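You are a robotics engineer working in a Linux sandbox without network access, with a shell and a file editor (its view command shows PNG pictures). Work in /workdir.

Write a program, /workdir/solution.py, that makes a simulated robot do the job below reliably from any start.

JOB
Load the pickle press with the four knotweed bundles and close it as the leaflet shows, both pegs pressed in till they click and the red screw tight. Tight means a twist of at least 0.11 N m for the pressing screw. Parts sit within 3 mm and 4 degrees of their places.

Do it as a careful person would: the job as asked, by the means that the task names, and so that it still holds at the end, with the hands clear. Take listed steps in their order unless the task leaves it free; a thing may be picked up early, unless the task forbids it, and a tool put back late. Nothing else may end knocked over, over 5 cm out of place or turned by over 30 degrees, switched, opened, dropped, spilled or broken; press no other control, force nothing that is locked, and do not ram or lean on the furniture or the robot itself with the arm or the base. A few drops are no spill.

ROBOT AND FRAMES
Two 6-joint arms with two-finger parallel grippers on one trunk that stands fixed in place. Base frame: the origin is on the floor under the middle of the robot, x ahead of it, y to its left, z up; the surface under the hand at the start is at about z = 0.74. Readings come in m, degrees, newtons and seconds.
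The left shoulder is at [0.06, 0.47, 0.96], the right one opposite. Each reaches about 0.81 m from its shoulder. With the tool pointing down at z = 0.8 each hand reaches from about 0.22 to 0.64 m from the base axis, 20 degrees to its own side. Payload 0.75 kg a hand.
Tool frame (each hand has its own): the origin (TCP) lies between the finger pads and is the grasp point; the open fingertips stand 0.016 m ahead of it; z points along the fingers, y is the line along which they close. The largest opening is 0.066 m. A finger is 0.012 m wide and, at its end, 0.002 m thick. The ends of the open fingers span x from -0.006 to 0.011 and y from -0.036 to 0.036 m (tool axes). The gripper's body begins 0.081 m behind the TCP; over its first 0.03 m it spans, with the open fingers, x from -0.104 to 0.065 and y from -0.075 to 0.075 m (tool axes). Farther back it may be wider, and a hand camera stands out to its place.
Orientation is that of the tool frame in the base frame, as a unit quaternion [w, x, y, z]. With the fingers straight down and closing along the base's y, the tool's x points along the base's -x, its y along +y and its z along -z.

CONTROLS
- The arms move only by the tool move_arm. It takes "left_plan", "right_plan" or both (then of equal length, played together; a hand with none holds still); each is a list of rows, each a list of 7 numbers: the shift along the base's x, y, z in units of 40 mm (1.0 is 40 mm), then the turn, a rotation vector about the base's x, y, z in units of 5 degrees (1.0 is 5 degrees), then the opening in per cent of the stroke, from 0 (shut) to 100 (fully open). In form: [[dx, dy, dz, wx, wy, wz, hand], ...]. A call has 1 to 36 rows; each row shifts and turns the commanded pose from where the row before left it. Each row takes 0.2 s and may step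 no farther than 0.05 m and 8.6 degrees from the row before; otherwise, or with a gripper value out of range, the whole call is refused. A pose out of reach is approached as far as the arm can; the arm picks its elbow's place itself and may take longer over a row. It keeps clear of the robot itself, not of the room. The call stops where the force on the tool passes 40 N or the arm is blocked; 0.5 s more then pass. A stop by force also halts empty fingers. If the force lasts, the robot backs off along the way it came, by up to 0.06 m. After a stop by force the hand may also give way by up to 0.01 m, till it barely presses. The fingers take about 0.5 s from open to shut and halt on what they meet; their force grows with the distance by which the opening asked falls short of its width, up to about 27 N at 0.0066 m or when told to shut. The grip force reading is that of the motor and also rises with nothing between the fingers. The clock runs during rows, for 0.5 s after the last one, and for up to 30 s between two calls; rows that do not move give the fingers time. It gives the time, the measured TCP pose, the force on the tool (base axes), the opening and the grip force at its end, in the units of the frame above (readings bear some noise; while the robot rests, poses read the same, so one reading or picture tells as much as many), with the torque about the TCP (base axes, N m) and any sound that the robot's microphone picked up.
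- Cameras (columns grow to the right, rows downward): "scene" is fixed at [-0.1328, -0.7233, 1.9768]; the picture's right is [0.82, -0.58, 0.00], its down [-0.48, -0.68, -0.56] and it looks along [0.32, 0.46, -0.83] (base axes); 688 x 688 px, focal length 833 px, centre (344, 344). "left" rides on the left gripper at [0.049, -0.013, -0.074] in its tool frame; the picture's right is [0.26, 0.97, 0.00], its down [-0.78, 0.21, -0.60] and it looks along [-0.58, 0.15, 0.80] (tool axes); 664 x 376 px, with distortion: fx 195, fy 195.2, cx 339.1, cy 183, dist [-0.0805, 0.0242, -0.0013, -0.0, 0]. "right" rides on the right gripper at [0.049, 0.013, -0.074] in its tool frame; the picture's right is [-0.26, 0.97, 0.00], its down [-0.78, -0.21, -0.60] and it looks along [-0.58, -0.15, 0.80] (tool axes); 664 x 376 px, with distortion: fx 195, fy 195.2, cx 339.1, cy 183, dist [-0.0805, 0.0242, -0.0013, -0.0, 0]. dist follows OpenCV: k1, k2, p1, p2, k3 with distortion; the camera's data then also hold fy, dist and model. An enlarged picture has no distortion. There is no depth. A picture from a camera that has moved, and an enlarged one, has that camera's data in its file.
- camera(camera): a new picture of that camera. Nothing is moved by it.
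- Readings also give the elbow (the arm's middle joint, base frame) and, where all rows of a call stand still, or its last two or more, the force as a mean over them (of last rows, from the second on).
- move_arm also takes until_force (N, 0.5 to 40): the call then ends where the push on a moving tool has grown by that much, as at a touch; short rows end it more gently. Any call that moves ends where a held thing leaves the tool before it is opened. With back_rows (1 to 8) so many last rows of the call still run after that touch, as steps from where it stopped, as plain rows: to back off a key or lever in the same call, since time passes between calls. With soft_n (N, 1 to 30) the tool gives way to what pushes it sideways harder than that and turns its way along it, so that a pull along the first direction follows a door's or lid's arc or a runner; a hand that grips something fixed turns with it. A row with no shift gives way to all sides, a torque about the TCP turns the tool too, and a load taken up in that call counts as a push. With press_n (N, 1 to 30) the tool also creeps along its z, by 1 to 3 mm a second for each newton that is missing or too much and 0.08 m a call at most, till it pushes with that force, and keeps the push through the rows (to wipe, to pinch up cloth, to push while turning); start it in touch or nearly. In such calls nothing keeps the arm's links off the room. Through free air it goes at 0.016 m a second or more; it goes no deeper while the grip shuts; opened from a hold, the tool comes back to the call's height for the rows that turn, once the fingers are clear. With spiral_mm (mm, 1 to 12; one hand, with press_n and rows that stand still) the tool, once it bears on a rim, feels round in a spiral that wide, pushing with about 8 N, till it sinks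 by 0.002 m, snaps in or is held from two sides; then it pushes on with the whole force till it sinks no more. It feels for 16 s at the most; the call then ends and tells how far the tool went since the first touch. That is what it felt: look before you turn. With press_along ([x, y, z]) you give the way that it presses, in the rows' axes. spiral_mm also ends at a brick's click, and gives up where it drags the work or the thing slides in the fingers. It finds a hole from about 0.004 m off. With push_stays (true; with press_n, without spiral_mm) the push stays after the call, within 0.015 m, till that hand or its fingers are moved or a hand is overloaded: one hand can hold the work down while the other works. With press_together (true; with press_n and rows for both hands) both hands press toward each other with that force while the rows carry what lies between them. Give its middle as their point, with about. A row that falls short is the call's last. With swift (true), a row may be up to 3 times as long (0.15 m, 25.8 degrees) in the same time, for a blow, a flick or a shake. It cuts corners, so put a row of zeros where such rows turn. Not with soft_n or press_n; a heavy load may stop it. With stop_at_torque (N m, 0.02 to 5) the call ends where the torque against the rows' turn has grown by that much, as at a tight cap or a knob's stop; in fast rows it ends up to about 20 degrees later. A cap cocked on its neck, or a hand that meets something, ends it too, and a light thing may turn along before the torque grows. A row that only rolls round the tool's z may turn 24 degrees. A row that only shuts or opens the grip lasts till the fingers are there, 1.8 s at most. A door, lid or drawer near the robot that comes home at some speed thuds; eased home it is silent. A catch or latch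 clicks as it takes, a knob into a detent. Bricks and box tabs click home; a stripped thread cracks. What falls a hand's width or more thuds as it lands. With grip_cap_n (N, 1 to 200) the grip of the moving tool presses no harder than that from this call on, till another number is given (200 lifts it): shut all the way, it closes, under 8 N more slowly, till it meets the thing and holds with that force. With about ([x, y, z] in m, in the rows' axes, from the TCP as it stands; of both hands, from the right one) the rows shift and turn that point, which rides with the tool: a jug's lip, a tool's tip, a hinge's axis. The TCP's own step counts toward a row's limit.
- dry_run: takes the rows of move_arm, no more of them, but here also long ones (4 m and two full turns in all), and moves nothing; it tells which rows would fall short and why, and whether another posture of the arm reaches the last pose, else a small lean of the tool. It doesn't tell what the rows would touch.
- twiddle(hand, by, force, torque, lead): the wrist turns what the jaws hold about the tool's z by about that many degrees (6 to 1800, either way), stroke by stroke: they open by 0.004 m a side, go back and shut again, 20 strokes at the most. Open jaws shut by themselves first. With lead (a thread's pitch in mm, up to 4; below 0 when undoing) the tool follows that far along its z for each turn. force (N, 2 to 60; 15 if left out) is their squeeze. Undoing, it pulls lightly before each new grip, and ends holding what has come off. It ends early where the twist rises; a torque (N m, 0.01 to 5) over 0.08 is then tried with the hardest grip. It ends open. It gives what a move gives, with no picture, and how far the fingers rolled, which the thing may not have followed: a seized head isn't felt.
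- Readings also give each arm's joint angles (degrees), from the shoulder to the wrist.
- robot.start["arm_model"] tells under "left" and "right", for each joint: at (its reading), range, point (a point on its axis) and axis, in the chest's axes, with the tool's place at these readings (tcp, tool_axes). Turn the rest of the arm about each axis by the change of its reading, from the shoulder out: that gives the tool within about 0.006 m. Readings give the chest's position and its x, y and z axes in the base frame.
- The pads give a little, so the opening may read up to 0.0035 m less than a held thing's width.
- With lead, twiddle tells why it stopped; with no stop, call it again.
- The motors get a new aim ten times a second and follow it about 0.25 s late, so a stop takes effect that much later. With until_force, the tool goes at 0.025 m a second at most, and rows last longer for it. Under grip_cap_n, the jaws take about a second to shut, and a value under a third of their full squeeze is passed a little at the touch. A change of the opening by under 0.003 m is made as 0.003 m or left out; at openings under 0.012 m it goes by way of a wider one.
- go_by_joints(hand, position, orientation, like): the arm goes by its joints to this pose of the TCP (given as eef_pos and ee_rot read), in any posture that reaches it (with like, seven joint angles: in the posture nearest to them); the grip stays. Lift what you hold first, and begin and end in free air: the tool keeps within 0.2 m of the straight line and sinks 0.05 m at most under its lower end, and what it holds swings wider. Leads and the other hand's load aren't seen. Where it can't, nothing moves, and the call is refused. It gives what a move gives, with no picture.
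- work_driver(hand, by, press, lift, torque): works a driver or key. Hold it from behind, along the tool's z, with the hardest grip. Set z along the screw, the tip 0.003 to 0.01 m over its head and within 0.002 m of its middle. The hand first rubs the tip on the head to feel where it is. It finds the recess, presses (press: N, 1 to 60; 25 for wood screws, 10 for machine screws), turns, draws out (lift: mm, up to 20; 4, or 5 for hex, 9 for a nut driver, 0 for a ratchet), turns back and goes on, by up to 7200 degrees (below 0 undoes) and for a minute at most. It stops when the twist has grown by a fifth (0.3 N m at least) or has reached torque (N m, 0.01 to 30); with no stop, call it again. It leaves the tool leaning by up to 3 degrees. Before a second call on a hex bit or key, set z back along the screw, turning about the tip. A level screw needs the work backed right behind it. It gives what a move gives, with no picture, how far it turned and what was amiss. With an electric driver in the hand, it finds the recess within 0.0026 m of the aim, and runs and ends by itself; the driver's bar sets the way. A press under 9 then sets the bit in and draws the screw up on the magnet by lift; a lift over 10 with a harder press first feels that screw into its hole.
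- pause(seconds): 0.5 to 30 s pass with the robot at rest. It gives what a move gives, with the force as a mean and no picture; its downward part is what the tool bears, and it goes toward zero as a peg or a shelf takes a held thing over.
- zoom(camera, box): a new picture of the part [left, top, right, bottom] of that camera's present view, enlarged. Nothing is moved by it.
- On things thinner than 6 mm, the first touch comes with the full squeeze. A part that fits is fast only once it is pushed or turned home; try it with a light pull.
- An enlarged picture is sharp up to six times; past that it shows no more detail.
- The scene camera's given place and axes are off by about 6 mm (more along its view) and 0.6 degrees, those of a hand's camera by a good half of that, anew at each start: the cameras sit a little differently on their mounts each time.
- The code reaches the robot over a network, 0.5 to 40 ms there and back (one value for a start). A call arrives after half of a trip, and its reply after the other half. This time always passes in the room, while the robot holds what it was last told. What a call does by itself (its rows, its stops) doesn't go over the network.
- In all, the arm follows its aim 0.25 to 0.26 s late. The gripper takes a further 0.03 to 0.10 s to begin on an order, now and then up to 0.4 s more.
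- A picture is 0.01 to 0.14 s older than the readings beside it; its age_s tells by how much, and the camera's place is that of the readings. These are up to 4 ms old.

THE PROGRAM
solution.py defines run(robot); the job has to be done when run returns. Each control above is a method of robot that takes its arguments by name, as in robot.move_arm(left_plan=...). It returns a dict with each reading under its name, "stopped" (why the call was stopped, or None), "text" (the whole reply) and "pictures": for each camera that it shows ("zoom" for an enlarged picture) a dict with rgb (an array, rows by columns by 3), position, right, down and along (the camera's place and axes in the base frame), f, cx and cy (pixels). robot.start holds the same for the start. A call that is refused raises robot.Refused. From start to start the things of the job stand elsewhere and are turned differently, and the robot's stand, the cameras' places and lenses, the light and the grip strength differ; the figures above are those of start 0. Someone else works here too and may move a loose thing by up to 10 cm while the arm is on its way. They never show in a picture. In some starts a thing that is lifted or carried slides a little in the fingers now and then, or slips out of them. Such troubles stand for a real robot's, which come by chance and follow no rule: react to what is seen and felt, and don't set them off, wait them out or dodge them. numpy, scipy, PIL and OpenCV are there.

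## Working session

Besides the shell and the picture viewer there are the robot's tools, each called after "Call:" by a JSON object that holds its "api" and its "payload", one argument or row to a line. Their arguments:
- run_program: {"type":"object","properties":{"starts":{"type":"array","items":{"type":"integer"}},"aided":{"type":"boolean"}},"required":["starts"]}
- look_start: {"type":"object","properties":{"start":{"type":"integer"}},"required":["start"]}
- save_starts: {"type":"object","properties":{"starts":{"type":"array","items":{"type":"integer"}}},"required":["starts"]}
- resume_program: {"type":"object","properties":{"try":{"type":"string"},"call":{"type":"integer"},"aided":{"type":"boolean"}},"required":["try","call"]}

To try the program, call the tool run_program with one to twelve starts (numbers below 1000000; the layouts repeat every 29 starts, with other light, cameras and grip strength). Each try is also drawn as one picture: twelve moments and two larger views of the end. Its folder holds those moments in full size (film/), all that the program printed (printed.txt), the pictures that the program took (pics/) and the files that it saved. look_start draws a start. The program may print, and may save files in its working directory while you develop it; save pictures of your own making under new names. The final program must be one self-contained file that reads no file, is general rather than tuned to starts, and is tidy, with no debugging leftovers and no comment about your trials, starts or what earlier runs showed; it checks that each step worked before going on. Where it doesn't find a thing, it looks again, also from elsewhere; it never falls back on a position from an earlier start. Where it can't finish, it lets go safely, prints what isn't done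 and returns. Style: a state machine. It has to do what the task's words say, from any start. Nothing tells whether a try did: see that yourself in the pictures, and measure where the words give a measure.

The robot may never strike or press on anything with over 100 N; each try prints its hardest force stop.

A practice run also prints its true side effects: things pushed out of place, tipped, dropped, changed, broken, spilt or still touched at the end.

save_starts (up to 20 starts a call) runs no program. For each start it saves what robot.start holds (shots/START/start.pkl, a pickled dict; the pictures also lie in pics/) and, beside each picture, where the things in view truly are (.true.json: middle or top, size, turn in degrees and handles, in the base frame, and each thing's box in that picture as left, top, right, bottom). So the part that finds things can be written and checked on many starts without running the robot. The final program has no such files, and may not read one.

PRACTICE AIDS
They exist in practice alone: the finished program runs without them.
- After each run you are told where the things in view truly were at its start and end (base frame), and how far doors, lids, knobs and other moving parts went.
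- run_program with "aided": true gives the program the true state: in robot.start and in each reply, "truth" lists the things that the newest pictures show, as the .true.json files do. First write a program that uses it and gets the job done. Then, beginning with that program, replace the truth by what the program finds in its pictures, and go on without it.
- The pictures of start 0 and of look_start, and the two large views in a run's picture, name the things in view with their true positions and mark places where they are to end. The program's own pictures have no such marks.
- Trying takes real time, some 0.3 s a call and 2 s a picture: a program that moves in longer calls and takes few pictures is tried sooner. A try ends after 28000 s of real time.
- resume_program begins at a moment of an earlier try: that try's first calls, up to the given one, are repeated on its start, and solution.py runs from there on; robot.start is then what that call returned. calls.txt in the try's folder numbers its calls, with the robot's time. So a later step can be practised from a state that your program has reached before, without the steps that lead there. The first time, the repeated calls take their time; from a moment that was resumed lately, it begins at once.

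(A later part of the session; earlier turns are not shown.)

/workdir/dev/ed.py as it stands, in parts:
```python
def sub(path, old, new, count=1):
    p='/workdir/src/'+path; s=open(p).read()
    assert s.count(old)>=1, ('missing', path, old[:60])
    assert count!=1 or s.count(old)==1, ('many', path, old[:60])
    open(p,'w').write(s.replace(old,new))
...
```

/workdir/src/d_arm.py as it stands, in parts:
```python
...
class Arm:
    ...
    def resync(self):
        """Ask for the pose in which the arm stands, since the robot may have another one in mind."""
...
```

```bash
cd /workdir; python3 dev/build.py final; wc solution.py; python3 -m pyflakes solution.py 2>&1 | head; cat src/i_job.py | sed -n 1,330p
```

```text
  2803  17247 143574 solution.py
python3.13: No module named pyflakes


# ---------------------------------------------------------------- the job

class Seat:
    """A place in the tub's frame (mm), with the poses in which a part may be brought there.

    entry: how far over the seat the part first meets the press
    drops, rolls, aside: from what heights, how far tipped about its y and how far off in x it is let go
    tipping: how much it matters there that the fingers close on the level
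    """

    def __init__(self, x, z, entry, yaws=(0, 180), drops=(0,), rolls=(0,), aside=0, tipping=0):
        self.at, self.entry, self.tipping = shift(x, 0, z), entry, tipping
        ways = list(product(rolls, drops, yaws))
        self.poses = np.array([shift(x + aside, 0, z + drop) @ spin(Y, roll) @ spin(UP, yaw)
                               for roll, drop, yaw in ways])
        self.surcharges = np.array([0.15 * (drop - drops[0]) + 0.4 * abs(roll) for roll, drop, _ in ways])

    def goals(self, tub, lift=None):
        return Goals(tub.pose @ self.poses, lift or self.entry + 25, self.surcharges, self.tipping)


ALL_ROUND = range(0, 360, 15)
GRID_SEAT = Seat(0, 4, 62, drops=(3,))
BUNDLE_SEATS = ([Seat(60 * side, 21.7, 58, drops=(11,), rolls=(-6, 6, 0), aside=-2.7 * side) for side in (1, -1)]
                + [Seat(23 * side, 21.7, 58, drops=(18, 21), tipping=20) for side in (1, -1)])
PLATE_SEAT = Seat(0, 35.4, 31, drops=(3,))
RIM_SEAT = Seat(0, 60.5, 5.5)
PEG_SEATS = [Seat(x, 78, 15.8, ALL_ROUND) for x in (LUG, -LUG)]
SCREW_SEAT = Seat(0, 108.5, 17.6, ALL_ROUND)
WING_GRASPS = [Grasp((0, 0, 0.6), 7, 56, 66, yaw) for yaw in (90, -90)]
COVERS = (GRID, PLATE, LID)
THREAD_PITCH = 4 * MM
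NEARLY_TIGHT, TIGHT = 0.17, 0.24  # N m; well over what is asked, since the readings hold the wrist's friction


class State(Enum):
    SURVEY = "find the parts"
    TUB = "stand the tub within easy reach"
    GRID = "put the grid into the tub"
    BUNDLES = "lay the four bundles on the grid"
    PLATE = "put the plate on the bundles"
    LID = "put the lid on"
    PEGS = "press both pegs in till they click"
    SCREW = "put the screw into the lid"
    TIGHTEN = "tighten the screw"
    CLEAR = "take the hands away"
    DONE = "nothing"


LOADING = (State.GRID, State.BUNDLES, State.PLATE, State.LID)
RECKONING_ERRORS = (ArithmeticError, LookupError, ValueError, cv2.error)  # from a degenerate picture or pose


class PressJob(Worker):
    """Each state's handler does one piece of work and returns the next state, or raises a Setback.

    A part counts as fitted once it has the tub as its carrier.
    """

    PATIENCE = 16
    MOST_STEPS = 150
    MOST_STRAIGHTENINGS = 9

    def __init__(self, robot):
        self.tub, self.lid = Thing("tub", TUB), Thing("lid", LID)
        self.grid, self.plate, self.screw = Thing("grid", GRID), Thing("plate", PLATE), Thing("screw", SCREW)
        self.bundles = [Thing("bundle", BUNDLE) for _ in BUNDLE_SEATS]
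        self.pegs = [Thing("peg", PEG) for _ in PEG_SEATS]
        super().__init__(robot, [
            Thing("leaflet", LEAFLET), Thing("press board", PRESS_BOARD), Thing("bundle board", BUNDLE_BOARD),
            self.tub, self.lid, self.grid, self.plate, self.screw, *self.bundles, *self.pegs])
        self.calibrated, self.clicked, self.straightenings = set(), set(), 0
        self.site, self.pending, self.moved_aside = None, State.GRID, set()
        self.handlers = {
            State.SURVEY: self.survey, State.TUB: self.place_tub, State.GRID: self.fit_grid,
            State.BUNDLES: self.fit_bundle, State.PLATE: self.fit_plate, State.LID: self.fit_lid,
            State.PEGS: self.fit_peg, State.SCREW: self.fit_screw, State.TIGHTEN: self.tighten,
            State.CLEAR: self.clear}

    def run(self):
        state, setbacks = State.SURVEY, 0
        for _ in range(self.MOST_STEPS):
            if state is State.DONE or setbacks >= self.PATIENCE:
                break
            try:
                if setbacks:
                    self.recover()
                if state not in (State.SURVEY, State.CLEAR):
                    self.find()
                if self.tub_is_ill_placed(state):
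                    self.pending, state = state, State.TUB
                state, setbacks = self.handlers[state](), 0
            except (Setback, self.robot.Refused, *RECKONING_ERRORS) as trouble:
                print(f"Trying to {state.value}: {trouble}")
                setbacks += 1
                self.fumbles += not isinstance(trouble, Slide)
        if state is State.DONE:
            print("The press is loaded and closed, both pegs have clicked and the screw is tight.")
        else:
            self.give_up(self.pending if state is State.TUB else state)

    def tub_is_ill_placed(self, state):
        """Whether the tub has strayed from its site while it is loaded, or stands where the screw can't be turned."""
        if state in LOADING:
            distance, angle = gap(self.site, self.tub.pose)
            return distance > 0.025 or angle > 12
        return state in (State.SCREW, State.TIGHTEN) and np.isinf(self.turning_efforts(self.tub.pose[None], 0)[0])

    def recover(self):
        """Get clear after a setback, in which the tub may have been nudged."""
        if self.tub.known and self.tub.carrier is None:
            self.map.loosen(self.tub, spread((4, 4, 0), (0, 0, 2.5)))
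        for hand in self.hands:
            if hand not in self.parked:
                self.map.loosen(hand, spread(2 * min(self.fumbles, 4), 0.3 * min(self.fumbles, 4)))
                with suppress(Setback):
                    self.retreat(hand)
                    if hand.load:
                        self.uncover_tub(hand)
                    elif self.fumbles > 1:
                        self.park(hand)

    def uncover_tub(self, hand):
        """Take a load out from over the tub, where it is in the cameras' way."""
        tub = self.tub.pose if self.tub.known else self.tub.last_seen
        if hand.load is not self.tub and norm((hand.load.pose - tub)[:2, 3]) < 0.14:
            homeward = unit((hand.arm.shoulder - hand.pose[:3, 3]) * [1, 1, 0])
            self.travel(hand, moved(hand.pose, 0.02 * UP + 0.14 * homeward))

    def give_up(self, state):
        """Set down what is held, at a free place if one can be had, and take the hands away."""
        for hand in self.hands:
            for way in (self.put_aside, self.put_aside, self.put_aside, self.put_down_here, self.park, self.park):
                with suppress(Setback, self.robot.Refused, *RECKONING_ERRORS):
                    if bool(hand.load) != (way == self.park):
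                        way(hand)
        states = list(State)
        print("Not done: " + "; ".join(left.value for left in states[states.index(state):-2]))

    # -- steps common to all parts

    def loose(self, things):
        """Those things that are not fitted yet; if one of them is in a hand or in the tub, just that one."""
        things = [thing for thing in things if thing.carrier is not self.tub]
        return [thing for thing in things if thing.carrier or self.over_tub(thing)][:1] or things

    def over_tub(self, thing):
        return (abs(self.in_tub(thing)[:2, 3]) < [0.11, 0.054]).all()

    def in_tub(self, thing):
        return inverse(self.tub.pose) @ thing.pose

    def vacant(self, seats, things):
        return [seat for seat in seats
                if not any(thing.carrier is self.tub and gap(thing.local, seat.at)[0] < 12 * MM for thing in things)]

    def easiest(self, things, seat):
        """The thing that is most easily brought to a seat."""
        def cost(thing):
            planner = Planner(self.room(thing), self.hands, GRASPS[thing.shape])
            takes = planner.takes(thing)
            return min(planner.direct(takes, puts).cost, 12 + takes.min())

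        if len(things) == 1:
            return things[0]
        puts = Planner(self.room(), self.hands, GRASPS[things[0].shape]).puts(seat.goals(self.tub))
        return min(things, key=cost)

    def over(self, hand, goal, height):
        """The tool pose that holds the load some mm over a pose in the tub's frame."""
        return self.tub.pose @ raised(goal, height) @ inverse(hand.load.local)

    def post_watcher(self, hand, tool):
        """Bring the other hand to where it sees the tub, and the load with the tool at a pose. Returns that hand."""
        watcher, at = self.other(hand), tool @ hand.load.local
        obstacles = hand.obstacles(tool)
        middle = (at[:3, 3] + apply(self.tub.pose, RIM_SEAT.at[:3, 3]) / 2) / 1.5
        room = Room(self.room_for(watcher).obstacles + obstacles + hand.burden(tool))
        tools, costs = self.posts(watcher, middle, room)
        if len(tools) == 0:
            return None
        rays = unit(at[:3, 3] - (tools @ watcher.mount)[:, :3, 3])
        merits = (self.eyes.shares(watcher, tools, hand.load, at, obstacles)
                  + 1.5 * self.eyes.shares(watcher, tools, self.tub, self.tub.pose)
                  + np.minimum(norm(np.cross(rays, unit(at[:3, 3] - (tool @ hand.mount)[:3, 3]))), 0.85)
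                  + 0.4 * np.minimum(abs(rays @ tool[:3, 1]), 0.5))
        self.travel(watcher, tools[(merits - costs + self.whims(len(costs))).argmax()])
        self.look(watcher, self.tub)
        return watcher

    def see_tub(self, camera):
        """Bring a camera into step with the tub, by its rim and by the grid while that is in sight."""
        bare = self.grid.carrier is self.tub and sum(bundle.carrier is self.tub for bundle in self.bundles) < 2
        return any([self.eyes.observe(camera, self.tub), bare and self.eyes.observe(camera, self.grid, firm=True)])

    def sight(self, hand, watcher=None, hole=None):
        """Measure the load against the tub, or against a hole in it, with both hands' cameras."""
        def sees_tub(camera):
            if hole is not None:
                return self.eyes.pinpoint(camera, self.tub, apply(self.tub.pose, hole))
            return thing is self.lid or self.see_tub(camera)

        thing = hand.load
        load_seen, tub_seen = [self.see_load(hand, hand)], []
        if watcher:
            tub_seen.append(sees_tub(watcher))
            load_seen.append(self.see_load(watcher, hand))
        tub_seen.append(sees_tub(hand))
        if not any(load_seen) or thing.shape in COVERS and not (load_seen[-1] or self.fumbles > 2):
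            raise Setback(f"the {thing.name} is not to be made out in the fingers")
        if not any(tub_seen) and not (thing.shape in COVERS and self.fumbles > 0):
            raise Setback("the tub is not to be seen")

    def hover(self, hand, watcher, goal, height, tolerance, hole=None):
        """Hold the load lined up (within a tolerance, mm) some mm over a pose in the tub's frame."""
        thing = hand.load
        marks = thing.shape.bounds if hole is None else np.array([thing.shape.points[:, 2].min() * UP, 0 * UP])
        for attempt in range(7):
            level = height + (0 if attempt else 9)
            target = self.over(hand, goal, level)
            self.settle(hand, self.over(hand, goal, level + 14), target, tries=min(2 + attempt, 4))
            self.sight(hand, watcher, hole)
            distance, angle = gap(inverse(hand.grasp.tool), thing.local)
            if distance > 5 * MM or angle > 7:
                raise Slide(f"the {thing.name} has slid in the fingers")
            misses = (apply(self.in_tub(thing), marks) - apply(goal, marks)) / MM - level * UP
            if (attempt or tolerance > 2) and abs(misses * [1, 1, 0.3]).max() < tolerance * (0.85 + 0.15 * attempt):
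                return
        raise Setback(f"the {thing.name} could not be lined up")

    def bring(self, thing, seat, margin, tolerance, hole=None):
        """Fetch a thing and hold it a margin (mm) short of entering at its seat.

        Returns the hand, the watching hand if there is one, and the pose aimed at in the tub's frame.
        """
        plan = self.fetch(thing, seat.goals(self.tub))
        hand, goal = plan.hand, seat.poses[plan.choice]
        height = seat.entry + margin - (goal[2, 3] - seat.at[2, 3]) / MM
        watcher = self.post_watcher(hand, self.over(hand, goal, height))
        if not watcher:
            self.park(self.other(hand))
        if thing.shape not in COVERS or not watcher:
            self.face(hand, self.tub, self.over(hand, goal, height + 20))
            self.look(hand, self.tub)
        self.travel(hand, self.over(hand, goal, height + 25))
        self.map.loosen(thing, spread((1.5, 0.1, 1.5), (0.3, 2, 0.3), hand.pose))
        self.hover(hand, watcher, goal, height, tolerance, hole)
        return hand, watcher, goal

    def enter_tub(self, hand, goal, heights, give=5.5):
        """Lower the load into the tub through some heights over its goal; the hand may trail by give (all mm)."""
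        if self.lower(hand, self.over(hand, goal, 0), heights, give) > heights[-1] + give:
            self.line(hand, raised(hand.pose, 15))
            raise Setback(f"the {hand.load.name} caught on the tub")

    def sits(self, thing, cameras, seat, within):
        """Look at a part at its seat, and count it as fitted if it is within (mm, degrees) of it. Tells which."""
        local = self.in_tub(thing)
        flat = moved(spin(UP, yaw_of(local)), np.r_[local[:2, 3], seat.at[2, 3]])
        self.map.enter(thing, self.tub.pose @ flat, spread((1.5, 1.5, 0.5), (0.7, 0.7, 1.5)), self.tub, self.tub)
        self.map.loosen(self.tub, spread((1, 1, 0), (0, 0, 0.6)))
        seen = any([self.see_tub(camera) and self.eyes.observe(camera, thing) for camera in cameras if camera])
        distance, angle = min((gap(thing.local, seat.at @ spin(UP, yaw)) for yaw in (0, 180)), key=lambda off: off[1])
        if not (seen and distance < within[0] * MM and angle < within[1]):
            self.map.enter(thing, thing.pose, spread(1, 1), beside=thing)
        return thing.carrier is self.tub

    def review(self, thing, hand, watcher, seat, within):
        """Make sure that a part that was just let go sits in its place."""
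        self.face(hand, thing, hand.pose, 1.0)
        if not self.sits(thing, (hand, watcher), seat, within):
            raise Setback(f"the {thing.name} does not sit in its place")

    def lay(self, hand, watcher, goal):
        """Let the load go at a pose in the tub's frame, just over its seat, so that nothing is dragged along."""
        marks = hand.load.shape.bounds
        for _ in range(3):
            self.settle(hand, self.over(hand, goal, 8), self.over(hand, goal, 0), within=0.8 * MM, tries=3)
            self.map.loosen(self.tub, spread((0.5, 0.5, 0), (0, 0, 0.3)))
            self.sight(hand, watcher)
            misses = (apply(self.in_tub(hand.load), marks) - apply(goal, marks)) / MM
            if abs(misses.mean(0) * [1, 1, 0.4]).max() < 0.8 and abs(misses[:, :2]).max() < 1.8:
                break
        else:
            if norm(misses.mean(0)[:2]) > 2.3 and self.fumbles < 3:
                raise Setback(f"the {hand.load.name} does not come to its place")
        self.let_go(hand)

    def fit_flat(self, thing, seat):
        """Put the grid or the plate into the tub."""
        hand, watcher, goal = self.bring(thing, seat, 11, 1.1)
        self.enter_tub(hand, goal, seat.entry - np.array([3, 9, 17]), 2.9)
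        self.see_load(hand, hand)
        if angle_between(self.in_tub(thing)[:3, 2], UP) > 5:
            raise Setback(f"the {thing.name} is askew")
        self.enter_tub(hand, goal, [height for height in (32, 18, 6) if height < seat.entry - 17])
        self.sight(hand, watcher)
        self.lay(hand, watcher, goal)
        self.review(thing, hand, watcher, seat, (4.5, 3.5))

    # -- states

    def survey(self):
        for hand in self.hands:
            if hand not in self.calibrated:
                if not hand.calibrate() and self.fumbles < 4:
                    self.line(hand, moved(hand.pose, 0.025 * X))
                    raise Setback(f"the {hand.name} camera could not make out its fingers")
                self.calibrated.add(hand)
        self.find()
        return State.TUB

    def turning_efforts(self, sites, spare):
        """How awkward it would be to turn the screw with the tub at each of some sites, or a spare bit (m) farther."""
        wings = sites[:, None] @ [SCREW_SEAT.at @ spin(UP, yaw) @ WING_GRASPS[0].tool for yaw in (0, 120, 240)]
        return np.min([strain(hand, moved(wings, spare * unit((wings[..., :3, 3] - hand.arm.shoulder) * [1, 1, 0])), 50)
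                       for hand in self.hands], (0, 2))

    def efforts(self, sites):
        """How awkward the rest of the job would be with the tub at each of some sites."""
        home = pose(at=TABLE * UP)
        bundles = [bundle for bundle in self.bundles if bundle.carrier is not self.tub]
        steps = [(self.grid, GRID_SEAT), *zip(bundles, self.vacant(BUNDLE_SEATS, self.bundles)),
                 (self.plate, PLATE_SEAT), (self.lid, RIM_SEAT), *zip(self.pegs, PEG_SEATS), (self.screw, SCREW_SEAT)]
        steps = [(thing, seat) for thing, seat in steps if thing.carrier is not self.tub and thing in self.things]
        total = np.minimum(2 * self.turning_efforts(sites, 0.015), 200)
        for thing, seat in steps:
            press = Room([(TUB, home)] + [(GRID, home @ GRID_SEAT.at)] * (thing.shape is BUNDLE))
```

```bash
cd /workdir; cat src/i_job.py | sed -n 330,660p
```

```text
            press = Room([(TUB, home)] + [(GRID, home @ GRID_SEAT.at)] * (thing.shape is BUNDLE))
            planner = Planner(press, self.hands, GRASPS[thing.shape])
            takes = np.minimum(Planner(self.room(thing), self.hands, planner.grasps).takes(thing), 8)
            goals = seat.poses[::2] if thing.shape.period == 360 else seat.poses[-2:]
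            fits = np.array([planner.misfits[g] + planner.place_cost(home @ goals[0], g) if np.isfinite(misfit)
                             else np.inf for g, misfit in enumerate(planner.misfits)])
            usable = np.isfinite(fits)
            tools = sites[:, None, None] @ goals[:, None] @ planner.tools[usable]
            costs = [strain(hand, tools, seat.entry + 25) + (fits + take)[usable]
                     for hand, take in zip(self.hands, takes)]
            total += np.minimum(np.min(costs, (0, 2, 3)), 30)
        return total

    def place_tub(self):
        """Choose the tub's site. Things that lie there are moved aside first, one at a time."""
        tub = self.tub
        movable = [thing for thing in self.things if thing.shape in GRASPS and thing.carrier is None
                   and thing is not tub and thing not in self.moved_aside]
        sites = self.stages(tub, range(-104, 81, 26), range(-90, 91, 30), 18, movable)
        sites = np.vstack([tub.pose[None], sites[:len(sites) // 2]])
        footprints = apply(sites, TUB.skin)
        gaps = np.array([Room([(thing.shape, thing.pose)]).leeway(footprints) for thing in movable]
                        + [self.room(tub, *movable).leeway(footprints)])
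        in_the_way = gaps[:-1] < ELBOW_ROOM
        in_the_way[:, 0] = False
        efforts = self.efforts(sites) + 10 * np.exp(-gaps[-1] / (25 * MM))
        efforts += np.where(in_the_way, 8, 7 * np.exp(-gaps[:-1] / (25 * MM))).sum(0)
        best, extra = efforts.argmin(), efforts - efforts.min()
        bearable = 6 + 3 * self.fumbles ** 2 + 8 * (self.grid.carrier is tub)
        if tub.carrier is None and extra[0] >= bearable and in_the_way[:, best].any():
            self.move_aside(movable[in_the_way[:, best].argmax()], sites[best])
            return State.TUB
        if tub.carrier is not None or extra[0] >= bearable:
            free = 1 + np.flatnonzero(~in_the_way[:, 1:].any(0))
            sites = np.vstack([sites[free], sites[free] @ spin(UP, 180)])
            plan = self.fetch(tub, Goals(sites, surcharges=np.tile(extra[free], 2)))
            self.set_down(plan.hand, sites[plan.choice])
            self.face(plan.hand, tub, plan.hand.pose)
            self.look(plan.hand, tub)
        self.site = tub.pose
        return self.pending

    def move_aside(self, thing, site):
        """Take a thing away from the tub's site to where it will be handy."""
        stages = self.stages(thing)
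        gaps = Room([(TUB, site)]).leeway(apply(stages, thing.shape.skin))
        if not (gaps > 0.035).any():
            self.moved_aside.add(thing)
            raise Setback(f"there is no other place for the {thing.name}")
        stages, gaps = stages[gaps > 0.035], gaps[gaps > 0.035]
        plan = self.fetch(thing, Goals(stages, surcharges=20 * abs(gaps - 0.08)))
        self.set_down(plan.hand, stages[plan.choice])
        self.moved_aside.add(thing)

    def fit_grid(self):
        self.fit_flat(self.grid, GRID_SEAT)
        return State.BUNDLES

    def fit_bundle(self):
        seats, bundles = self.vacant(BUNDLE_SEATS, self.bundles), self.loose(self.bundles)
        if not seats:
            settled = self.straightenings > self.MOST_STRAIGHTENINGS or self.bundles_lie_right()
            return State.PLATE if settled else State.BUNDLES
        bundle = self.easiest(bundles, seats[0])
        if bundle.carrier is None and self.over_tub(bundle):
            hand = self.inspect(self.tub, [bundle, bundle])
            self.map.loosen(bundle, spread((2, 2, 1), 2))
            self.look(hand, bundle)
            seat = min(seats, key=lambda seat: gap(seat.at, self.in_tub(bundle))[0])
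            if (abs((self.in_tub(bundle) - seat.at)[:3, 3]) < np.array([9, 12, 5]) * MM).all():
                if not self.sits(bundle, [hand], seat, self.bundle_tolerance()):
                    self.straighten(bundle, seat)
                return State.BUNDLES
        hand, watcher, goal = self.bring(bundle, seats[0], 7, 2.5)
        self.enter_tub(hand, goal, (38, 22, 8))
        self.lay_bundle(hand, watcher, goal, seats[0])
        return State.BUNDLES

    def lay_bundle(self, hand, watcher, goal, seat):
        """Let a bundle go over its bay, allowing for how the lower fingertip shoves it aside as it falls past."""
        bundle, half = hand.load, hand.grasp.freed / 2
        self.sight(hand, watcher)
        tips = apply(inverse(self.tub.pose) @ hand.pose, np.array([[0, -half, 16 * MM], [0, half, 16 * MM]]))
        beside = tips[tips[:, 2].argmin(), 0] - self.in_tub(bundle)[0, 3]
        tipped = np.ptp(tips[:, 2]) > 0.7 * half
        allowance = np.sign(beside) * np.clip(14.7 * MM - abs(beside), 1.7 * MM * tipped, 3.4 * MM)
        self.lay(hand, watcher, moved(goal, (seat.at[0, 3] + allowance - goal[0, 3]) * X))
        self.review(bundle, hand, watcher, seat, self.bundle_tolerance())

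    def bundle_tolerance(self):
        """How far (mm, degrees) a bundle may seem to lie off: less while it is easy to get at and little was tried."""
        hemmed_in = sum(self.over_tub(bundle) for bundle in self.bundles) > 2
        return np.add((1.7, 2.1), 0.5 * hemmed_in + 0.08 * self.straightenings)

    def bundles_lie_right(self):
        """Look over all four bundles. Those that are off their places count as loose again."""
        hand = self.inspect(self.tub, self.bundles)
        seats = [min(BUNDLE_SEATS, key=lambda seat: gap(seat.at, bundle.local)[0]) for bundle in self.bundles]
        within = self.bundle_tolerance() + 0.2
        self.straightenings += 0.5
        return all([self.sits(bundle, [hand], seat, within) for bundle, seat in zip(self.bundles, seats)])

    def straighten(self, bundle, seat):
        """Set right a bundle that lies in its bay but off its place, or else take out its neighbour first."""
        self.straightenings += 1
        if self.straightenings > self.MOST_STRAIGHTENINGS:
            print("Not done: a bundle lies in its bay, but could not be brought quite to its place.")
            self.map.enter(bundle, bundle.pose, spread(0, 0), beside=bundle, carrier=self.tub)
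            return
        planner, goals = Planner(self.room(bundle), self.hands, BAY_GRASPS), seat.goals(self.tub, 30)
        plan = planner.direct(3 * planner.takes(bundle), planner.puts(goals))
        if np.isinf(plan.cost):
            self.take_out_neighbour(bundle)
            return
        hand = plan.hand
        self.take(plan, bundle, 12)
        revised = self.onward(hand, goals)
        goal = seat.poses[(revised if np.isfinite(revised.cost) else plan).choice]
        self.lay_bundle(hand, self.post_watcher(hand, hand.pose), goal, seat)

    def take_out_neighbour(self, bundle):
        """Put aside a bundle that lies next to another in the tub, to make room for the fingers."""
        for other in self.bundles:
            if other is not bundle and self.over_tub(other) and gap(other.pose, bundle.pose)[0] < 55 * MM:
                plan = Planner(self.room(other), self.hands, BAY_GRASPS).handiest(other)
                if np.isfinite(plan.cost):
                    self.take(plan, other, 70)
                    return self.put_aside(plan.hand)
        raise Setback("no hand can straighten the bundle")

    def fit_plate(self):
        self.fit_flat(self.plate, PLATE_SEAT)
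        return State.LID

    def lid_is_down(self):
        """Whether all of the lid's lip has sunk into the tub."""
        local = self.in_tub(self.lid)
        highest = apply(local, block(79, 49, (0, 0)))[:, 2].max()
        return highest < RIM_SEAT.at[2, 3] + 2.7 * MM and angle_between(local[:3, 2], UP) < 1.6

    def fit_lid(self):
        tub, lid = self.tub, self.lid
        hand, watcher, goal = self.bring(lid, RIM_SEAT, 10, 1.3)
        self.line(hand, self.over(hand, goal, 5))
        hand.arm.feel(-hand.local[2, :3], 8, 4)
        self.check(hand)
        for _ in range(2):
            self.map.loosen(lid, spread(0.5, 1))
            self.sight(hand, watcher)
            if self.lid_is_down():
                break
        else:
            self.map.loosen(tub, spread((7, 7, 0), (0, 0, 3)))
            self.line(hand, raised(hand.pose, 30))
            raise Setback("the lid did not sink into the tub")
        self.let_go(hand)
        self.map.loosen(lid, spread(1, 0.7))
        seen = [self.eyes.observe(camera, lid) for camera in (watcher, hand) if camera]
        if not (any(seen) and self.lid_is_down()):
            raise Setback("the lid does not sit in its place")
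        level = moved(spin(UP, yaw_of(lid.pose @ inverse(goal))), np.r_[lid.pose[:2, 3], tub.pose[2, 3]])
        self.map.enter(tub, level, spread((1, 1, 1.5), 0.7), beside=lid)
        tub.shape = LIDDED_TUB
        self.things.remove(lid)
        return State.PEGS

    def plug(self, thing, seat):
        """Bring a peg or the screw to its hole and put its tip in. Returns what bring does."""
        hole = seat.at[:3, 3] + (seat.entry * MM + thing.shape.points[:, 2].min()) * UP
        hand, watcher, goal = self.bring(thing, seat, 5, 0.9, hole)
        for _ in range(3):
            heights = seat.entry - np.array([0, 3, 6, 9])
            if self.lower(hand, self.over(hand, goal, 0), heights) < seat.entry - 3.5:
                return hand, watcher, goal
            self.hover(hand, watcher, goal, seat.entry + 5, 0.9, hole)
        raise Setback(f"the {thing.name} did not find its hole")

    def push_till_click(self, hand, target):
        """Push straight down over a tool pose, harder and harder and with a wiggle. Tells whether a click was heard."""
        arm = hand.arm
        arm.heard = ""
        for force in range(6, 28, 3):
            forces = 3.5 * (force > 10) * np.array([X, Y, -X, -Y, 0 * X]) - force * UP
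            there = moved(target, (hand.pose[2, 3] - target[2, 3]) * UP)
            pushed = arm.push(hand.as_read(there), forces @ hand.local[:3, :3])
            clicked = "snap" in arm.heard or "click" in arm.heard
            if clicked or not pushed or hand.pose[2, 3] < target[2, 3] - 9 * MM:
                break
        arm.resync()
        self.check(hand)
        return clicked

    def make_sure_it_is_in(self, hand, watcher, seat):
        """Keep hold of a peg or the screw, and lift it off, unless it is seen to stand in its hole."""
        thing = hand.load
        self.map.loosen(thing, spread((2, 0.2, 2), (1, 8, 1), hand.pose))
        self.map.loosen(self.tub, spread((2, 2, 0), (0, 0, 1.5)))
        with suppress(Setback):
            self.sight(hand, watcher)
            local = self.in_tub(thing)
            if angle_between(local[:3, 2], UP) < 12 and local[2, 3] < seat.at[2, 3] + (seat.entry - 4) * MM:
                return
        self.line(hand, raised(hand.pose, 25))
        raise Setback(f"the {thing.name} did not go into its hole")

    def stand_in_hole(self, thing, seat, hand, watcher):
        """Let go of a peg or the screw in its hole, and see that it stands there."""
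        self.let_go(hand)
        local = self.in_tub(thing)
        upright = moved(spin(UP, yaw_of(local)), np.r_[seat.at[:2, 3], local[2, 3]])
        self.map.enter(thing, self.tub.pose @ upright, spread((0.7, 0.7, 2.5), 2.5), beside=self.tub, carrier=self.tub)
        self.map.loosen(self.tub, spread((3, 3, 0), (0, 0, 2)))
        seen = [self.eyes.observe(camera, self.tub) and self.eyes.observe(camera, thing)
                for camera in (watcher, hand) if camera]
        return any(seen) and gap(thing.local, seat.at)[0] < 12 * MM

    def press_peg(self, peg):
        """Press a peg that stands in its hole home with the fingertips."""
        hand, tips = self.touch(peg, self.tub, fingertip_grasps(PEG, range(-24, 25, 12), np.eye(4)))
        clicked = self.push_till_click(hand, raised(tips, -5))
        depth = tips[2, 3] - hand.pose[2, 3]
        self.line(hand, raised(hand.pose, 45))
        peg.local = moved(peg.local, -depth * UP)
        self.map.loosen(peg, spread((0.5, 0.5, 2), 1))
        self.map.loosen(self.tub, spread((3, 3, 0), (0, 0, 2)))
        self.look(hand, self.tub)
        if not clicked and not (self.eyes.observe(hand, peg) and peg.local[2, 3] < PEG_SEATS[0].at[2, 3] + 2 * MM):
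            raise Setback("the peg did not click")
        self.clicked.add(peg)

    def fit_peg(self):
        standing = [peg for peg in self.pegs if peg.carrier is self.tub and peg not in self.clicked]
        seats = self.vacant(PEG_SEATS, self.pegs)
        if standing:
            self.press_peg(standing[0])
        elif seats:
            peg = self.easiest(self.loose(self.pegs), seats[0])
            hand, watcher, goal = self.plug(peg, seats[0])
            if self.push_till_click(hand, self.over(hand, goal, 0)):
                self.clicked.add(peg)
            else:
                self.make_sure_it_is_in(hand, watcher, seats[0])
            if not self.stand_in_hole(peg, seats[0], hand, watcher) and peg not in self.clicked:
                self.map.forget(peg)
                raise Setback("the peg does not stand in its hole")
        return State.PEGS if standing or seats else State.SCREW

    def fit_screw(self):
        hand, watcher, goal = self.plug(self.screw, SCREW_SEAT)
        if self.lower(hand, self.over(hand, goal, 0), (5, 2, -1, -4, -7), (6, 5, 4, 4, 4)) > 5:
            raise Setback("the screw stuck in its hole")
        hand.arm.resync()
        if not self.stand_in_hole(self.screw, SCREW_SEAT, hand, watcher):
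            self.map.forget(self.screw)
            raise Setback("the screw does not stand in its hole")
        return State.TIGHTEN

    def screw_axis(self):
        return self.tub.pose @ moved(spin(UP, yaw_of(self.screw.local)), self.screw.local[2, 3] * UP)

    def tighten(self):
        """Turn the screw by its wings, half a turn at a time, till it holds against the twist."""
        tub, screw = self.tub, self.screw
        options = [(strain(hand, self.screw_axis() @ grasp.tool, 50), hand, grasp.tool) for hand in self.hands
                   for grasp in WING_GRASPS
                   if -166 < hand.arm.postures(hand.as_read(self.screw_axis() @ grasp.tool))[5] < 16]
        if not options:
            raise Setback("no hand reaches the screw from above")
        _, hand, wings = min(options, key=lambda option: option[0])
        arm = hand.arm
        self.park(self.other(hand))
        self.retreat(hand)
        arm.grip(Arm.OPEN)
        self.face(hand, tub, raised(self.screw_axis() @ wings, 50))
        self.look(hand, tub)
        self.travel(hand, raised(self.screw_axis() @ wings, 42))
        self.look(hand, tub)
        self.map.loosen(screw, spread((0.3, 0.3, 1), (0.5, 0.5, 3)))
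        if not self.eyes.observe(hand, screw):
            raise Setback("the screw is not to be made out")
        self.settle(hand, raised(self.screw_axis() @ wings, 36), raised(self.screw_axis() @ wings, 21))
        push = 2 * MM
        for _ in range(14):
            self.line(hand, self.screw_axis() @ wings)
            if abs(arm.grip(0) - 55.5 * MM) > 3 * MM:
                arm.grip(Arm.OPEN)
                raise Setback("the fingers did not close on the screw's wings")
            start, before = arm.posture[5], tub.pose
            held = inverse(hand.pose) @ screw.pose
            degrees = min(180, 140 - start)
            tight = (arm.twist(arm.commanded @ shift(x=2.6), degrees, THREAD_PITCH * degrees / 360 + push, NEARLY_TIGHT)
                     and arm.snug(arm.commanded @ shift(x=2.6), push, TIGHT))
            at = hand.pose @ held
            arm.grip(Arm.OPEN)
            if tight:
                arm.resync()
            self.map.loosen(tub, spread((2, 2, 0), (0, 0, 5)))
            self.look(hand, tub)
            along = (yaw_of(before) - yaw_of(tub.pose) + 180) % 360 - 180
            sunk = THREAD_PITCH * (arm.posture[5] - start - along) / 360
            screw.local = moved(spin(UP, yaw_of(inverse(tub.pose) @ at)), (screw.local[2, 3] - sunk) * UP)
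            self.map.loosen(screw, spread((0.3, 0.3, 1), (0.5, 0.5, 2)))
            self.eyes.observe(hand, screw)
            if tight and screw.local[2, 3] < SCREW_SEAT.at[2, 3] - 7 * MM:
                self.line(hand, raised(hand.pose, 45))
                return State.CLEAR
            push = min(push + 4 * MM * (along > 5), 10 * MM)
            wings = wings if arm.posture[5] < 16 else spin(UP, 180) @ wings
            self.check(hand, arm.follow([arm.postures(hand.as_read(raised(self.screw_axis() @ wings, 3)))]))
        raise Setback("the screw does not get tight")

    def clear(self):
        for hand in self.hands:
            self.park(hand)
        return State.DONE


def run(robot):
    PressJob(robot).run()
```

```bash
cd /workdir; cat > dev/e23.py <<'EOF'
from ed import *
sub('i_job.py', '''            if tight:
                arm.resync()
''', '''            arm.resync()
''')
EOF
cd dev; python3 e23.py; cd ..; sed -n 1,330p src/h_skills.py
```

```text
# ---------------------------------------------------------------- handling things

ELBOW_ROOM = 18 * MM
TABLE_FRONT = -170 * MM


class Worker:
    """Finds, takes, carries and sets down the things on the table."""

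    def __init__(self, robot, things):
        self.robot, self.things = robot, things
        self.hands = [Hand(robot, side) for side in ("left", "right")]
        self.scene = Camera(robot, "scene", camera_pose(robot.start["pictures"]["scene"]))
        self.eyes = Eyes([self.scene, *self.hands], things)
        self.map = self.eyes.map
        self.parked, self.blocked_spots = set(), []
        self.fumbles, self.chance = 0, np.random.default_rng(0)

    def other(self, hand):
        return self.hands[1 - self.hands.index(hand)]

    def whims(self, count):
        """Random costs that grow with every failure, so that a step is not tried in the same way over and over."""
        return self.chance.uniform(0, 0.15 * self.fumbles, count)

    def station(self):
        """The frame on the table midway between the boards, with its y towards the bundle board."""
        left, right = (next(thing.pose[:3, 3] for thing in self.things if thing.shape is shape) for shape in BOARDS)
        return pose(align(Y, (left - right) * [1, 1, 0]), np.r_[(left + right)[:2] / 2, TABLE])

    def room(self, *ignored):
        """The room for planning with both arms folded away, and without some things."""
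        obstacles = [(ROBOT_BODY, np.eye(4))]
        if all(thing.known for thing in self.things if thing.shape in BOARDS):
            obstacles.append((NEXT_TABLE, self.station()))
        for thing in self.things:
            if not isinstance(thing.root, Hand) and thing not in ignored and thing.root not in ignored:
                at = thing.pose if thing.known else thing.last_seen if thing.local is None else None
                obstacles += [] if at is None else [(thing.shape, at)]
        return Room(obstacles)

    def room_for(self, hand):
        """All that is in a hand's way just now."""
        other = self.other(hand)
        return Room(self.room().obstacles + other.obstacles(other.pose) + other.burden(other.pose))

    def clearances(self, hand, tools, room=None):
        """The least gap that a hand and its load would have at some tool poses; minus infinity out of reach."""
        gaps = np.full(len(tools), -np.inf)
        within = hand.arm.slack(hand.arm.postures(hand.as_read(tools))) > -3
        opening = max(hand.arm.width, hand.arm.opening)
        gaps[within] = (room or self.room_for(hand)).clearance(tools[within], opening, hand.load_points())
        return gaps

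    # -- moving

    def check(self, hand, got_through=True):
        """Make sure after a move that it was not stopped and that the load is still there."""
        load = hand.load
        if load and hand.arm.width < max(0.9 * hand.grasp.width - 6 * MM, 0.5 * MM):
            self.map.forget(load)
            hand.load, load.last_seen[2, 3] = None, TABLE + load.shape.rest[2, 3]
            raise Setback(f"the {load.name} slipped out of the fingers")
        if not got_through:
            raise Setback(f"the {hand.name} arm was held back: {hand.arm.trouble}")

    def line(self, hand, target):
        self.check(hand, hand.arm.line(hand.as_read(target)))

    def settle(self, hand, start, target, **limits):
        self.check(hand, hand.arm.settle(hand.as_read(start), hand.as_read(target), **limits))

    def retreat(self, hand):
        """Draw a hand out from among things, upwards or backwards."""
        back, options = -hand.pose[:3, 2], []
        for way in (UP, unit(UP + back), back):
            tools = np.array([moved(hand.pose, mm * MM * way) for mm in range(0, 121, 10)])
            gaps = np.minimum(self.clearances(hand, tools), 14 * MM)
            end = gaps.argmax()
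            options.append((gaps[end] + 3 * np.minimum(gaps[:end + 1], MM).sum() - 3 * MM * (end + 1), end, tools[end]))
        _, end, target = max(options, key=lambda option: option[0])
        if end:
            self.line(hand, target)

    def travel(self, hand, target):
        self.parked.discard(hand)
        hand.arm.trim = np.zeros(6)
        try:
            corners = free_way(self.room_for(hand), hand, target)
        except Setback:
            self.retreat(hand)
            corners = free_way(self.room_for(hand), hand, target)
        self.check(hand, hand.arm.follow(corners + corners[-1:] * 2))

    def park(self, hand):
        """Fold an arm back, off the table and out of the scene camera's way."""
        if hand not in self.parked:
            inward = -np.sign(hand.arm.shoulder[1])
            rest = moved(spin(UP, 80 * inward) @ DOWN, hand.arm.shoulder + [0.03, 0.23 * inward, 0.04])
            self.travel(hand, hand.true(rest))
            self.parked.add(hand)

    # -- looking

    def look(self, hand, thing):
        """See a loose thing from where a hand is. If it is no longer in its place, look round for it."""
        if self.eyes.observe(hand, thing):
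            return
        middle = thing.pose[:2, 3]
        self.eyes.let_downs.append((thing.shape, middle))
        self.map.forget(thing)
        self.eyes.search(hand, [thing], np.array([middle - 0.13, middle + 0.13]))
        raise Setback(f"the {thing.name} is not where it was")

    def face(self, hand, thing, near, toll=2.0):
        """Go to a free pose about a working pose from which a hand sees a thing well; toll weighs its distance."""
        across = unit(near[:3, 1] * [1, 1, 0])
        offsets = np.array([up * UP + side * across + ahead * np.cross(UP, across) for up in (0, 0.03, 0.07, 0.12)
                            for side in np.linspace(-0.1, 0.1, 5) for ahead in np.linspace(-0.12, 0.12, 7)])
        tools = np.array([moved(near, offset) for offset in offsets])
        free = self.clearances(hand, tools) > 6 * MM
        if not free.any():
            raise Setback(f"the {hand.name} hand has nowhere to look from")
        merits = self.eyes.shares(hand, tools[free], thing, thing.pose) - toll * norm(offsets[free])
        self.travel(hand, tools[free][merits.argmax()])

    def posts(self, hand, point, room, slopes=(30, 42, 54)):
        """Free poses from which an empty hand's camera bears on a point, and how awkward each is."""
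        bearing = np.degrees(np.arctan2(*(point - hand.arm.shoulder)[1::-1]))
        options = [(abs(swing) / 300 + abs(slope - 42) / 100 + distance / 500,
                    moved(spin(UP, bearing + swing) @ spin(Y, slope - 75) @ DOWN, point)
                    @ spin(Y, -15) @ shift(z=-distance - 74) @ spin(Y, 15) @ shift(-49, 0, 74))
                   for swing in range(-60, 61, 20) for slope in slopes for distance in (150, 190, 240)]
        costs, tools = (np.array(part) for part in zip(*options))
        hand.arm.opening = Arm.OPEN
        free = self.clearances(hand, tools, room) > 35 * MM
        return tools[free], costs[free]

    def overlook(self, sights):
        """Bring an empty hand to where it looks down best on some (thing, pose) pairs. Returns that hand."""
        options = []
        for hand in self.hands:
            if not hand.load:
                tools, costs = self.posts(hand, np.r_[sights[0][1][:2, 3], TABLE + 0.04], self.room(), (42, 54, 66, 78))
                shares = np.mean([self.eyes.shares(hand, tools, thing, at) for thing, at in sights], axis=0)
                costs += self.whims(len(costs)) - 2 * tools[:, 2, 3] - 2.5 * shares + 0.2 * (hand in self.parked)
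                options += [(cost, hand, tool) for cost, tool in zip(costs, tools)]
        if not options:
            raise Setback(f"no hand can look at the {sights[0][0].name}")
        _, hand, tool = min(options, key=lambda option: option[0])
        self.park(self.other(hand))
        self.travel(hand, tool)
        return hand

    def inspect(self, thing, contents=()):
        """Take a fresh look at a loose thing, from where its contents show too. Returns the hand that looked."""
        hand = self.overlook([(part, part.pose) for part in (thing, *contents)])
        self.map.loosen(thing, spread((3, 3, 1), 3))
        self.look(hand, thing)
        return hand

    def lookouts(self):
        """The hands and free tool poses from which to look down on the table."""
        found = []
        for hand in self.hands:
            if not hand.load:
                shoulder, hand.arm.opening = hand.arm.shoulder, Arm.OPEN
                tools = np.array([
                    moved(spin(UP, bearing), shoulder) @ shift(reach, 0, rise) @ spin(UP, swing) @ spin(Y, -tilt) @ DOWN
                    for bearing in -np.sign(shoulder[1]) * np.arange(-20, 61, 16) for reach in (250, 330, 410, 490)
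                    for rise in (-30, 30) for swing in (-70, -35, 0, 35, 70) for tilt in (0, 20)])
                found.append((hand, tools[self.clearances(hand, tools, self.room()) > 40 * MM]))
        return found

    def likelihoods(self, thing, spots):
        """How likely a missing thing is to lie at each of some spots."""
        if thing.last_seen is not None:
            return 0.03 + np.exp(-(norm(spots[:, :2] - thing.last_seen[:2, 3]) / 0.12) ** 2)
        return np.where((spots[:, 1] > 0) == (thing.shape in (BUNDLE, BUNDLE_BOARD, GRID)), 1, 0.25)

    def find(self):
        """Look for all things whose places are not known: with the scene camera, on and in others, then all round."""
        def missing():
            return [thing for thing in self.things if thing.local is None]

        if not missing():
            return
        for hand in self.hands:
            if not hand.load:
                self.park(hand)
        leniency = min(0.1 + 0.02 * self.fumbles, 0.25)
        self.eyes.search(self.scene, missing(), WORK_AREA, leniency)
        for thing in missing():
            room, at = self.room(thing), thing.last_seen
            if at is not None and (self.fumbles > 1 or room.leeway(apply(at, thing.shape.skin)) < 5 * MM):
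                self.eyes.rummage(self.overlook([(thing, at)]), thing, room, leniency - 0.04)
        if not missing():
            return
        spots = np.array(list(product(np.arange(0.26, 0.85, 0.04), np.arange(-0.62, 0.67, 0.04), [TABLE + 0.015])))
        views = [(hand, tool, chances) for hand, tools in self.lookouts()
                 for tool, chances in zip(tools, self.eyes.chances(hand, tools, spots))]
        reaches = np.min([norm(spots[:, :2] - hand.arm.shoulder[:2]) for hand in self.hands], axis=0)
        unsearched = np.clip((0.8 - reaches) / 0.15, 0.1, 1)
        unsearched *= self.chance.uniform(1 / (1 + self.fumbles), 1, len(spots))
        for _ in range(min(8, len(views))):
            weights = unsearched * sum(self.likelihoods(thing, spots) for thing in missing())
            hand, tool, chances = views.pop(np.argmax([view[2] @ weights for view in views]))
            self.park(self.other(hand))
            self.travel(hand, tool)
            shown = spots[chances > 0, :2]
            if self.eyes.search(hand, missing(), np.array([shown.min(0) - 0.04, shown.max(0) + 0.04]), leniency):
                return
            unsearched *= 1 - 0.9 * chances
        raise Setback("not found: " + ", ".join(thing.name for thing in missing()))

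    # -- taking and letting go

    def take(self, plan, thing, lift=25):
        """Pick a thing up as planned, by some mm, and see how it lies in the fingers."""
        hand, grasp = plan.hand, plan.grasp

        def tool(back):
            return backed(thing.pose @ grasp.tool, back)

        self.park(self.other(hand))
        self.retreat(hand)
        hand.arm.grip(grasp.opening)
        thing.misses.append((hand, thing.pose @ grasp.tool))
        self.face(hand, thing, tool(70), 1.5)
        self.look(hand, thing)
        self.travel(hand, tool(45))
        self.settle(hand, tool(45), tool(28), within=2 * MM, tries=2)
        self.look(hand, thing)
        self.settle(hand, tool(32), tool(18), within=MM, tries=4)
        for back in (8, 0):
            self.line(hand, tool(back))
            if norm(hand.arm.lag()) > 4 * MM:
                self.line(hand, tool(45))
                self.map.loosen(thing, spread((4, 4, 1), (1, 1, 6)))
                raise Setback(f"the fingers met something on the way to the {thing.name}")
        self.eyes.observe(hand, thing)
        seen = inverse(hand.pose) @ thing.pose
        width = hand.arm.grip(0)
        if not -4.5 < (width - grasp.width) / MM < 4 + 0.35 * grasp.askew or width < 0.5 * MM:
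            hand.arm.grip(max(grasp.opening, width + 5 * MM))
            self.line(hand, tool(45))
            self.map.loosen(thing, spread((8, 8, 1), (2, 2, 10)))
            raise Setback(f"the fingers did not close on the {thing.name} as they should")
        thing.misses.clear()
        planned = inverse(grasp.tool)
        hand.grasp, self.fumbles = copy(grasp), 0
        self.hold(hand, thing, nudged(planned, twist_to(planned, seen) * [1, 0, 1, 0, 1, 0]) @ grasp.snap)
        self.map.loosen(thing, spread(0.1 * grasp.askew, (0, 0, 0.3 * grasp.askew)))
        self.line(hand, raised(hand.pose, lift))
        self.see_load(hand, hand)

    def hold(self, hand, thing, local):
        """Note that the fingers have closed on a thing, about at a pose in the tool frame."""
        play = 1.2 + 0.04 / thing.shape.radius
        self.map.enter(thing, hand.pose @ local, spread((1, 0.5, 1), play, hand.pose), beside=hand, carrier=hand)
        hand.load = thing

    def see_load(self, camera, hand):
        """Measure how a hand's load lies in its fingers. Tells whether the camera could make it out."""
        self.map.loosen(hand.load, spread((0.35, 0.1, 0.35), (0.2, 0.4, 0.2), hand.pose))
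        return self.eyes.observe(camera, hand.load)

    def lower(self, hand, target, heights, give=3.0):
        """Go down through some heights (mm) over a tool pose till the hand trails by give (mm). Tells its height."""
        for height, most in np.broadcast(heights, give):
            self.line(hand, raised(target, height))
            if -hand.arm.lag()[2] > most * MM:
                break
        return (hand.pose[2, 3] - target[2, 3]) / MM

    def release(self, hand):
        """Open the fingers. The load stays on the map as a loose thing."""
        self.map.enter(hand.load, hand.load.pose, spread(0, 0), beside=hand.load)
        hand.load = None
        hand.arm.grip(max(hand.grasp.freed, hand.arm.width + 4 * MM))

    def let_go(self, hand):
        tool = hand.pose
        self.release(hand)
        self.line(hand, backed(tool, 45))

    def stages(self, thing, xs=range(-130, 121, 42), ys=range(-480, 481, 48), step=30, ignored=()):
        """Poses in which a thing would lie flat on the table or a board, free of all but some ignored things."""
        shape, station, found = thing.shape, self.station(), []
        foot = apply(shape.rest, grown(shape.skin, 10 * MM))
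        foot = foot[foot[:, 2] < 20 * MM]
        for x, y, yaw in product(xs, ys, range(0, shape.period, step)):
            at = shift(x, y) @ spin(UP, yaw)
            heights = self.eyes.support(apply(station @ at, foot))
            if (np.ptp(heights) == 0 and apply(at, foot)[:, 0].min() > TABLE_FRONT
                    and all(norm((station @ at)[:2, 3] - spot) > 0.025 for spot in self.blocked_spots)):
                found.append(moved(station @ at @ shape.rest, UP * (heights[0] - TABLE)))
        found = np.reshape(found, (-1, 4, 4))
        leeway = self.room(thing, *ignored).leeway(apply(found, shape.skin))
        found = found[leeway >= min(ELBOW_ROOM, leeway.max(initial=0) - 4 * MM)]
        return np.vstack([found, found @ spin(UP, 180)]) if shape.period == 180 else found

    def set_down(self, hand, goal):
        """Lay the load down at a free place."""
        thing = hand.load

        def tool(height):
            return raised(goal @ inverse(thing.local), height)

        self.park(self.other(hand))
        self.travel(hand, tool(32))
        self.see_load(hand, hand)
        self.settle(hand, tool(32), tool(18), within=2 * MM, tries=2)
        self.see_load(hand, hand)
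        if self.lower(hand, tool(0), (8, 4, 0, -3, -6, -9, -12), (5, 5, 3, 3, 3, 3, 3)) > 5 + len(self.blocked_spots):
            self.blocked_spots.append(goal[:2, 3])
            self.line(hand, tool(32))
            raise Setback(f"the {thing.name} met something on the way down")
        self.map.loosen(thing, spread((0, 0, 2), 0))
        self.map.touch(thing, goal[2, 3])
        self.line(hand, hand.pose)
        self.let_go(hand)
        thing.local = pose(goal[:3, :3], np.r_[thing.pose[:2, 3], goal[2, 3]])
        self.map.loosen(thing, spread((3, 3, 0.5), (1, 1, 4)))

    def onward(self, hand, goals):
        """The plan for putting a load, as it now lies in the fingers, at one of some goals."""
        hand.grasp.tool = inverse(hand.load.local)
```

```bash
cd /workdir; sed -n 330,700p src/h_skills.py
```

```text
        hand.grasp.tool = inverse(hand.load.local)
        planner = Planner(self.room(), [hand], [hand.grasp])
        planner.misfits[:] = 0
        return planner.direct(0, planner.puts(goals))

    def put_aside(self, hand):
        """Set a load down near the middle of the table: flat if that can be done, or else from an upright hand."""
        load, stages = hand.load, self.stages(hand.load)
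        upright = pose((DOWN @ load.local)[:3, :3])
        rise = -apply(upright, load.shape.points)[:, 2].min() - load.shape.rest[2, 3]
        anyhow = [moved(spin(UP, yaw_of(stage)) @ upright, stage[:3, 3] + rise * UP) for stage in stages]
        for places in (stages, np.reshape(anyhow, (-1, 4, 4))):
            plan = self.onward(hand, Goals(places, surcharges=8 * norm(places[:, :2, 3] - self.station()[:2, 3])))
            if np.isfinite(plan.cost):
                return self.set_down(hand, places[plan.choice])
        raise Setback(f"there is no place to put the {load.name} down")

    def put_down_here(self, hand):
        """Lower a load onto whatever is under it."""
        with suppress(Setback):
            self.lower(hand, hand.pose, range(-6, -200, -6), 5)
        if hand.load:
            self.let_go(hand)

    def first_leg(self, thing, goals, toll):
        """How best to take a loose thing towards one of some goals, and where to set it down on the way, if at all.

        Setting it down has to save more than the toll.
        """
        hopeless = len(thing.misses) >= 4 and self.fumbles % 2
        for grasps in () if hopeless else (GRASPS[thing.shape], [grasp.narrowed() for grasp in GRASPS[thing.shape]]):
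            planner = Planner(self.room(thing), self.hands, grasps)
            takes, puts = planner.takes(thing), planner.puts(goals)
            plan = planner.direct(takes, puts)
            if plan.cost >= 6.5 and np.isfinite(takes).any() and np.isfinite(puts[0]).any():
                stages = self.stages(thing)
                relay = planner.relay(takes, puts, stages, 30 + 50 * norm(stages[:, :2, 3] - goals.poses[0, :2, 3]))
                if relay.cost + toll < plan.cost:
                    return relay, stages[relay.choice]
            if np.isfinite(plan.cost):
                return plan, None
        if hopeless or self.fumbles % 2 and np.isinf(takes).all():
            self.rescue(thing)
        else:
            self.inspect(thing)
        raise Setback(f"no hand could bring the {thing.name} to its place")

    def rescue(self, thing):
        """Move a thing that none of its proper grasps can get at to a free place, or else draw it nearer."""
        grasps = RESCUE_GRASPS.get(thing.shape, GRASPS[thing.shape])
        plan = Planner(self.room(thing), self.hands, grasps, stretch=4.5).handiest(thing)
        light = thing.shape not in (TUB, LIDDED_TUB)
        if np.isfinite(plan.cost) and not (light and self.fumbles % 6 == 5):
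            self.take(plan, thing)
            self.put_aside(plan.hand)
        elif light:
            hand, tips = self.touch(thing, thing, fingertip_grasps(thing.shape, range(-63, 64, 9), thing.shape.rest))
            pull = 0.045 * unit((hand.arm.shoulder - tips[:3, 3]) * [1, 1, 0])
            self.map.forget(thing)
            thing.last_seen = moved(thing.last_seen, 0.7 * pull)
            self.line(hand, moved(raised(tips, -6), pull))
            self.line(hand, raised(hand.pose, 50))

    def touch(self, thing, landmark, grasps):
        """Set a hand's shut fingertips on a thing, going by a landmark. Returns the hand and its pose at the touch."""
        plan = Planner(self.room(thing), self.hands, grasps).handiest(thing)
        if np.isinf(plan.cost):
            raise Setback(f"no hand can get at the {thing.name}")
        hand = plan.hand

        def tips(height):
            return raised(thing.pose @ plan.grasp.tool, height)

        self.park(self.other(hand))
        self.face(hand, landmark, tips(50))
        self.look(hand, landmark)
        hand.arm.grip(2 * MM)
        self.travel(hand, tips(26))
        self.look(hand, landmark)
        self.settle(hand, tips(24), tips(10))
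        self.lower(hand, tips(0), (2, -1, -4))
        return hand, tips(0)

    def fetch(self, thing, goals):
        """Get a thing into a hand that can put it at one of some goals, by way of the table if need be."""
        for hand in self.hands:
            if hand.load is thing and self.fumbles < 3:
                self.see_load(hand, hand)
                plan = self.onward(hand, goals)
                if plan.cost < 12:
                    return plan
            if hand.load:
                self.put_aside(hand)
        for toll in (1, 4, 10):
            plan, stage = self.first_leg(thing, goals, toll)
            self.take(plan, thing)
            if stage is not None:
                self.set_down(plan.hand, stage)
                continue
            revised = self.onward(plan.hand, goals)
            if np.isfinite(revised.cost):
                return revised
            distance, angle = gap(plan.grasp.tool, revised.grasp.tool)
            if toll > 1 and distance < 4 * MM and angle < 9:
                return plan
            self.put_aside(plan.hand)
        raise Setback(f"the {thing.name} does not come to lie handily")
```

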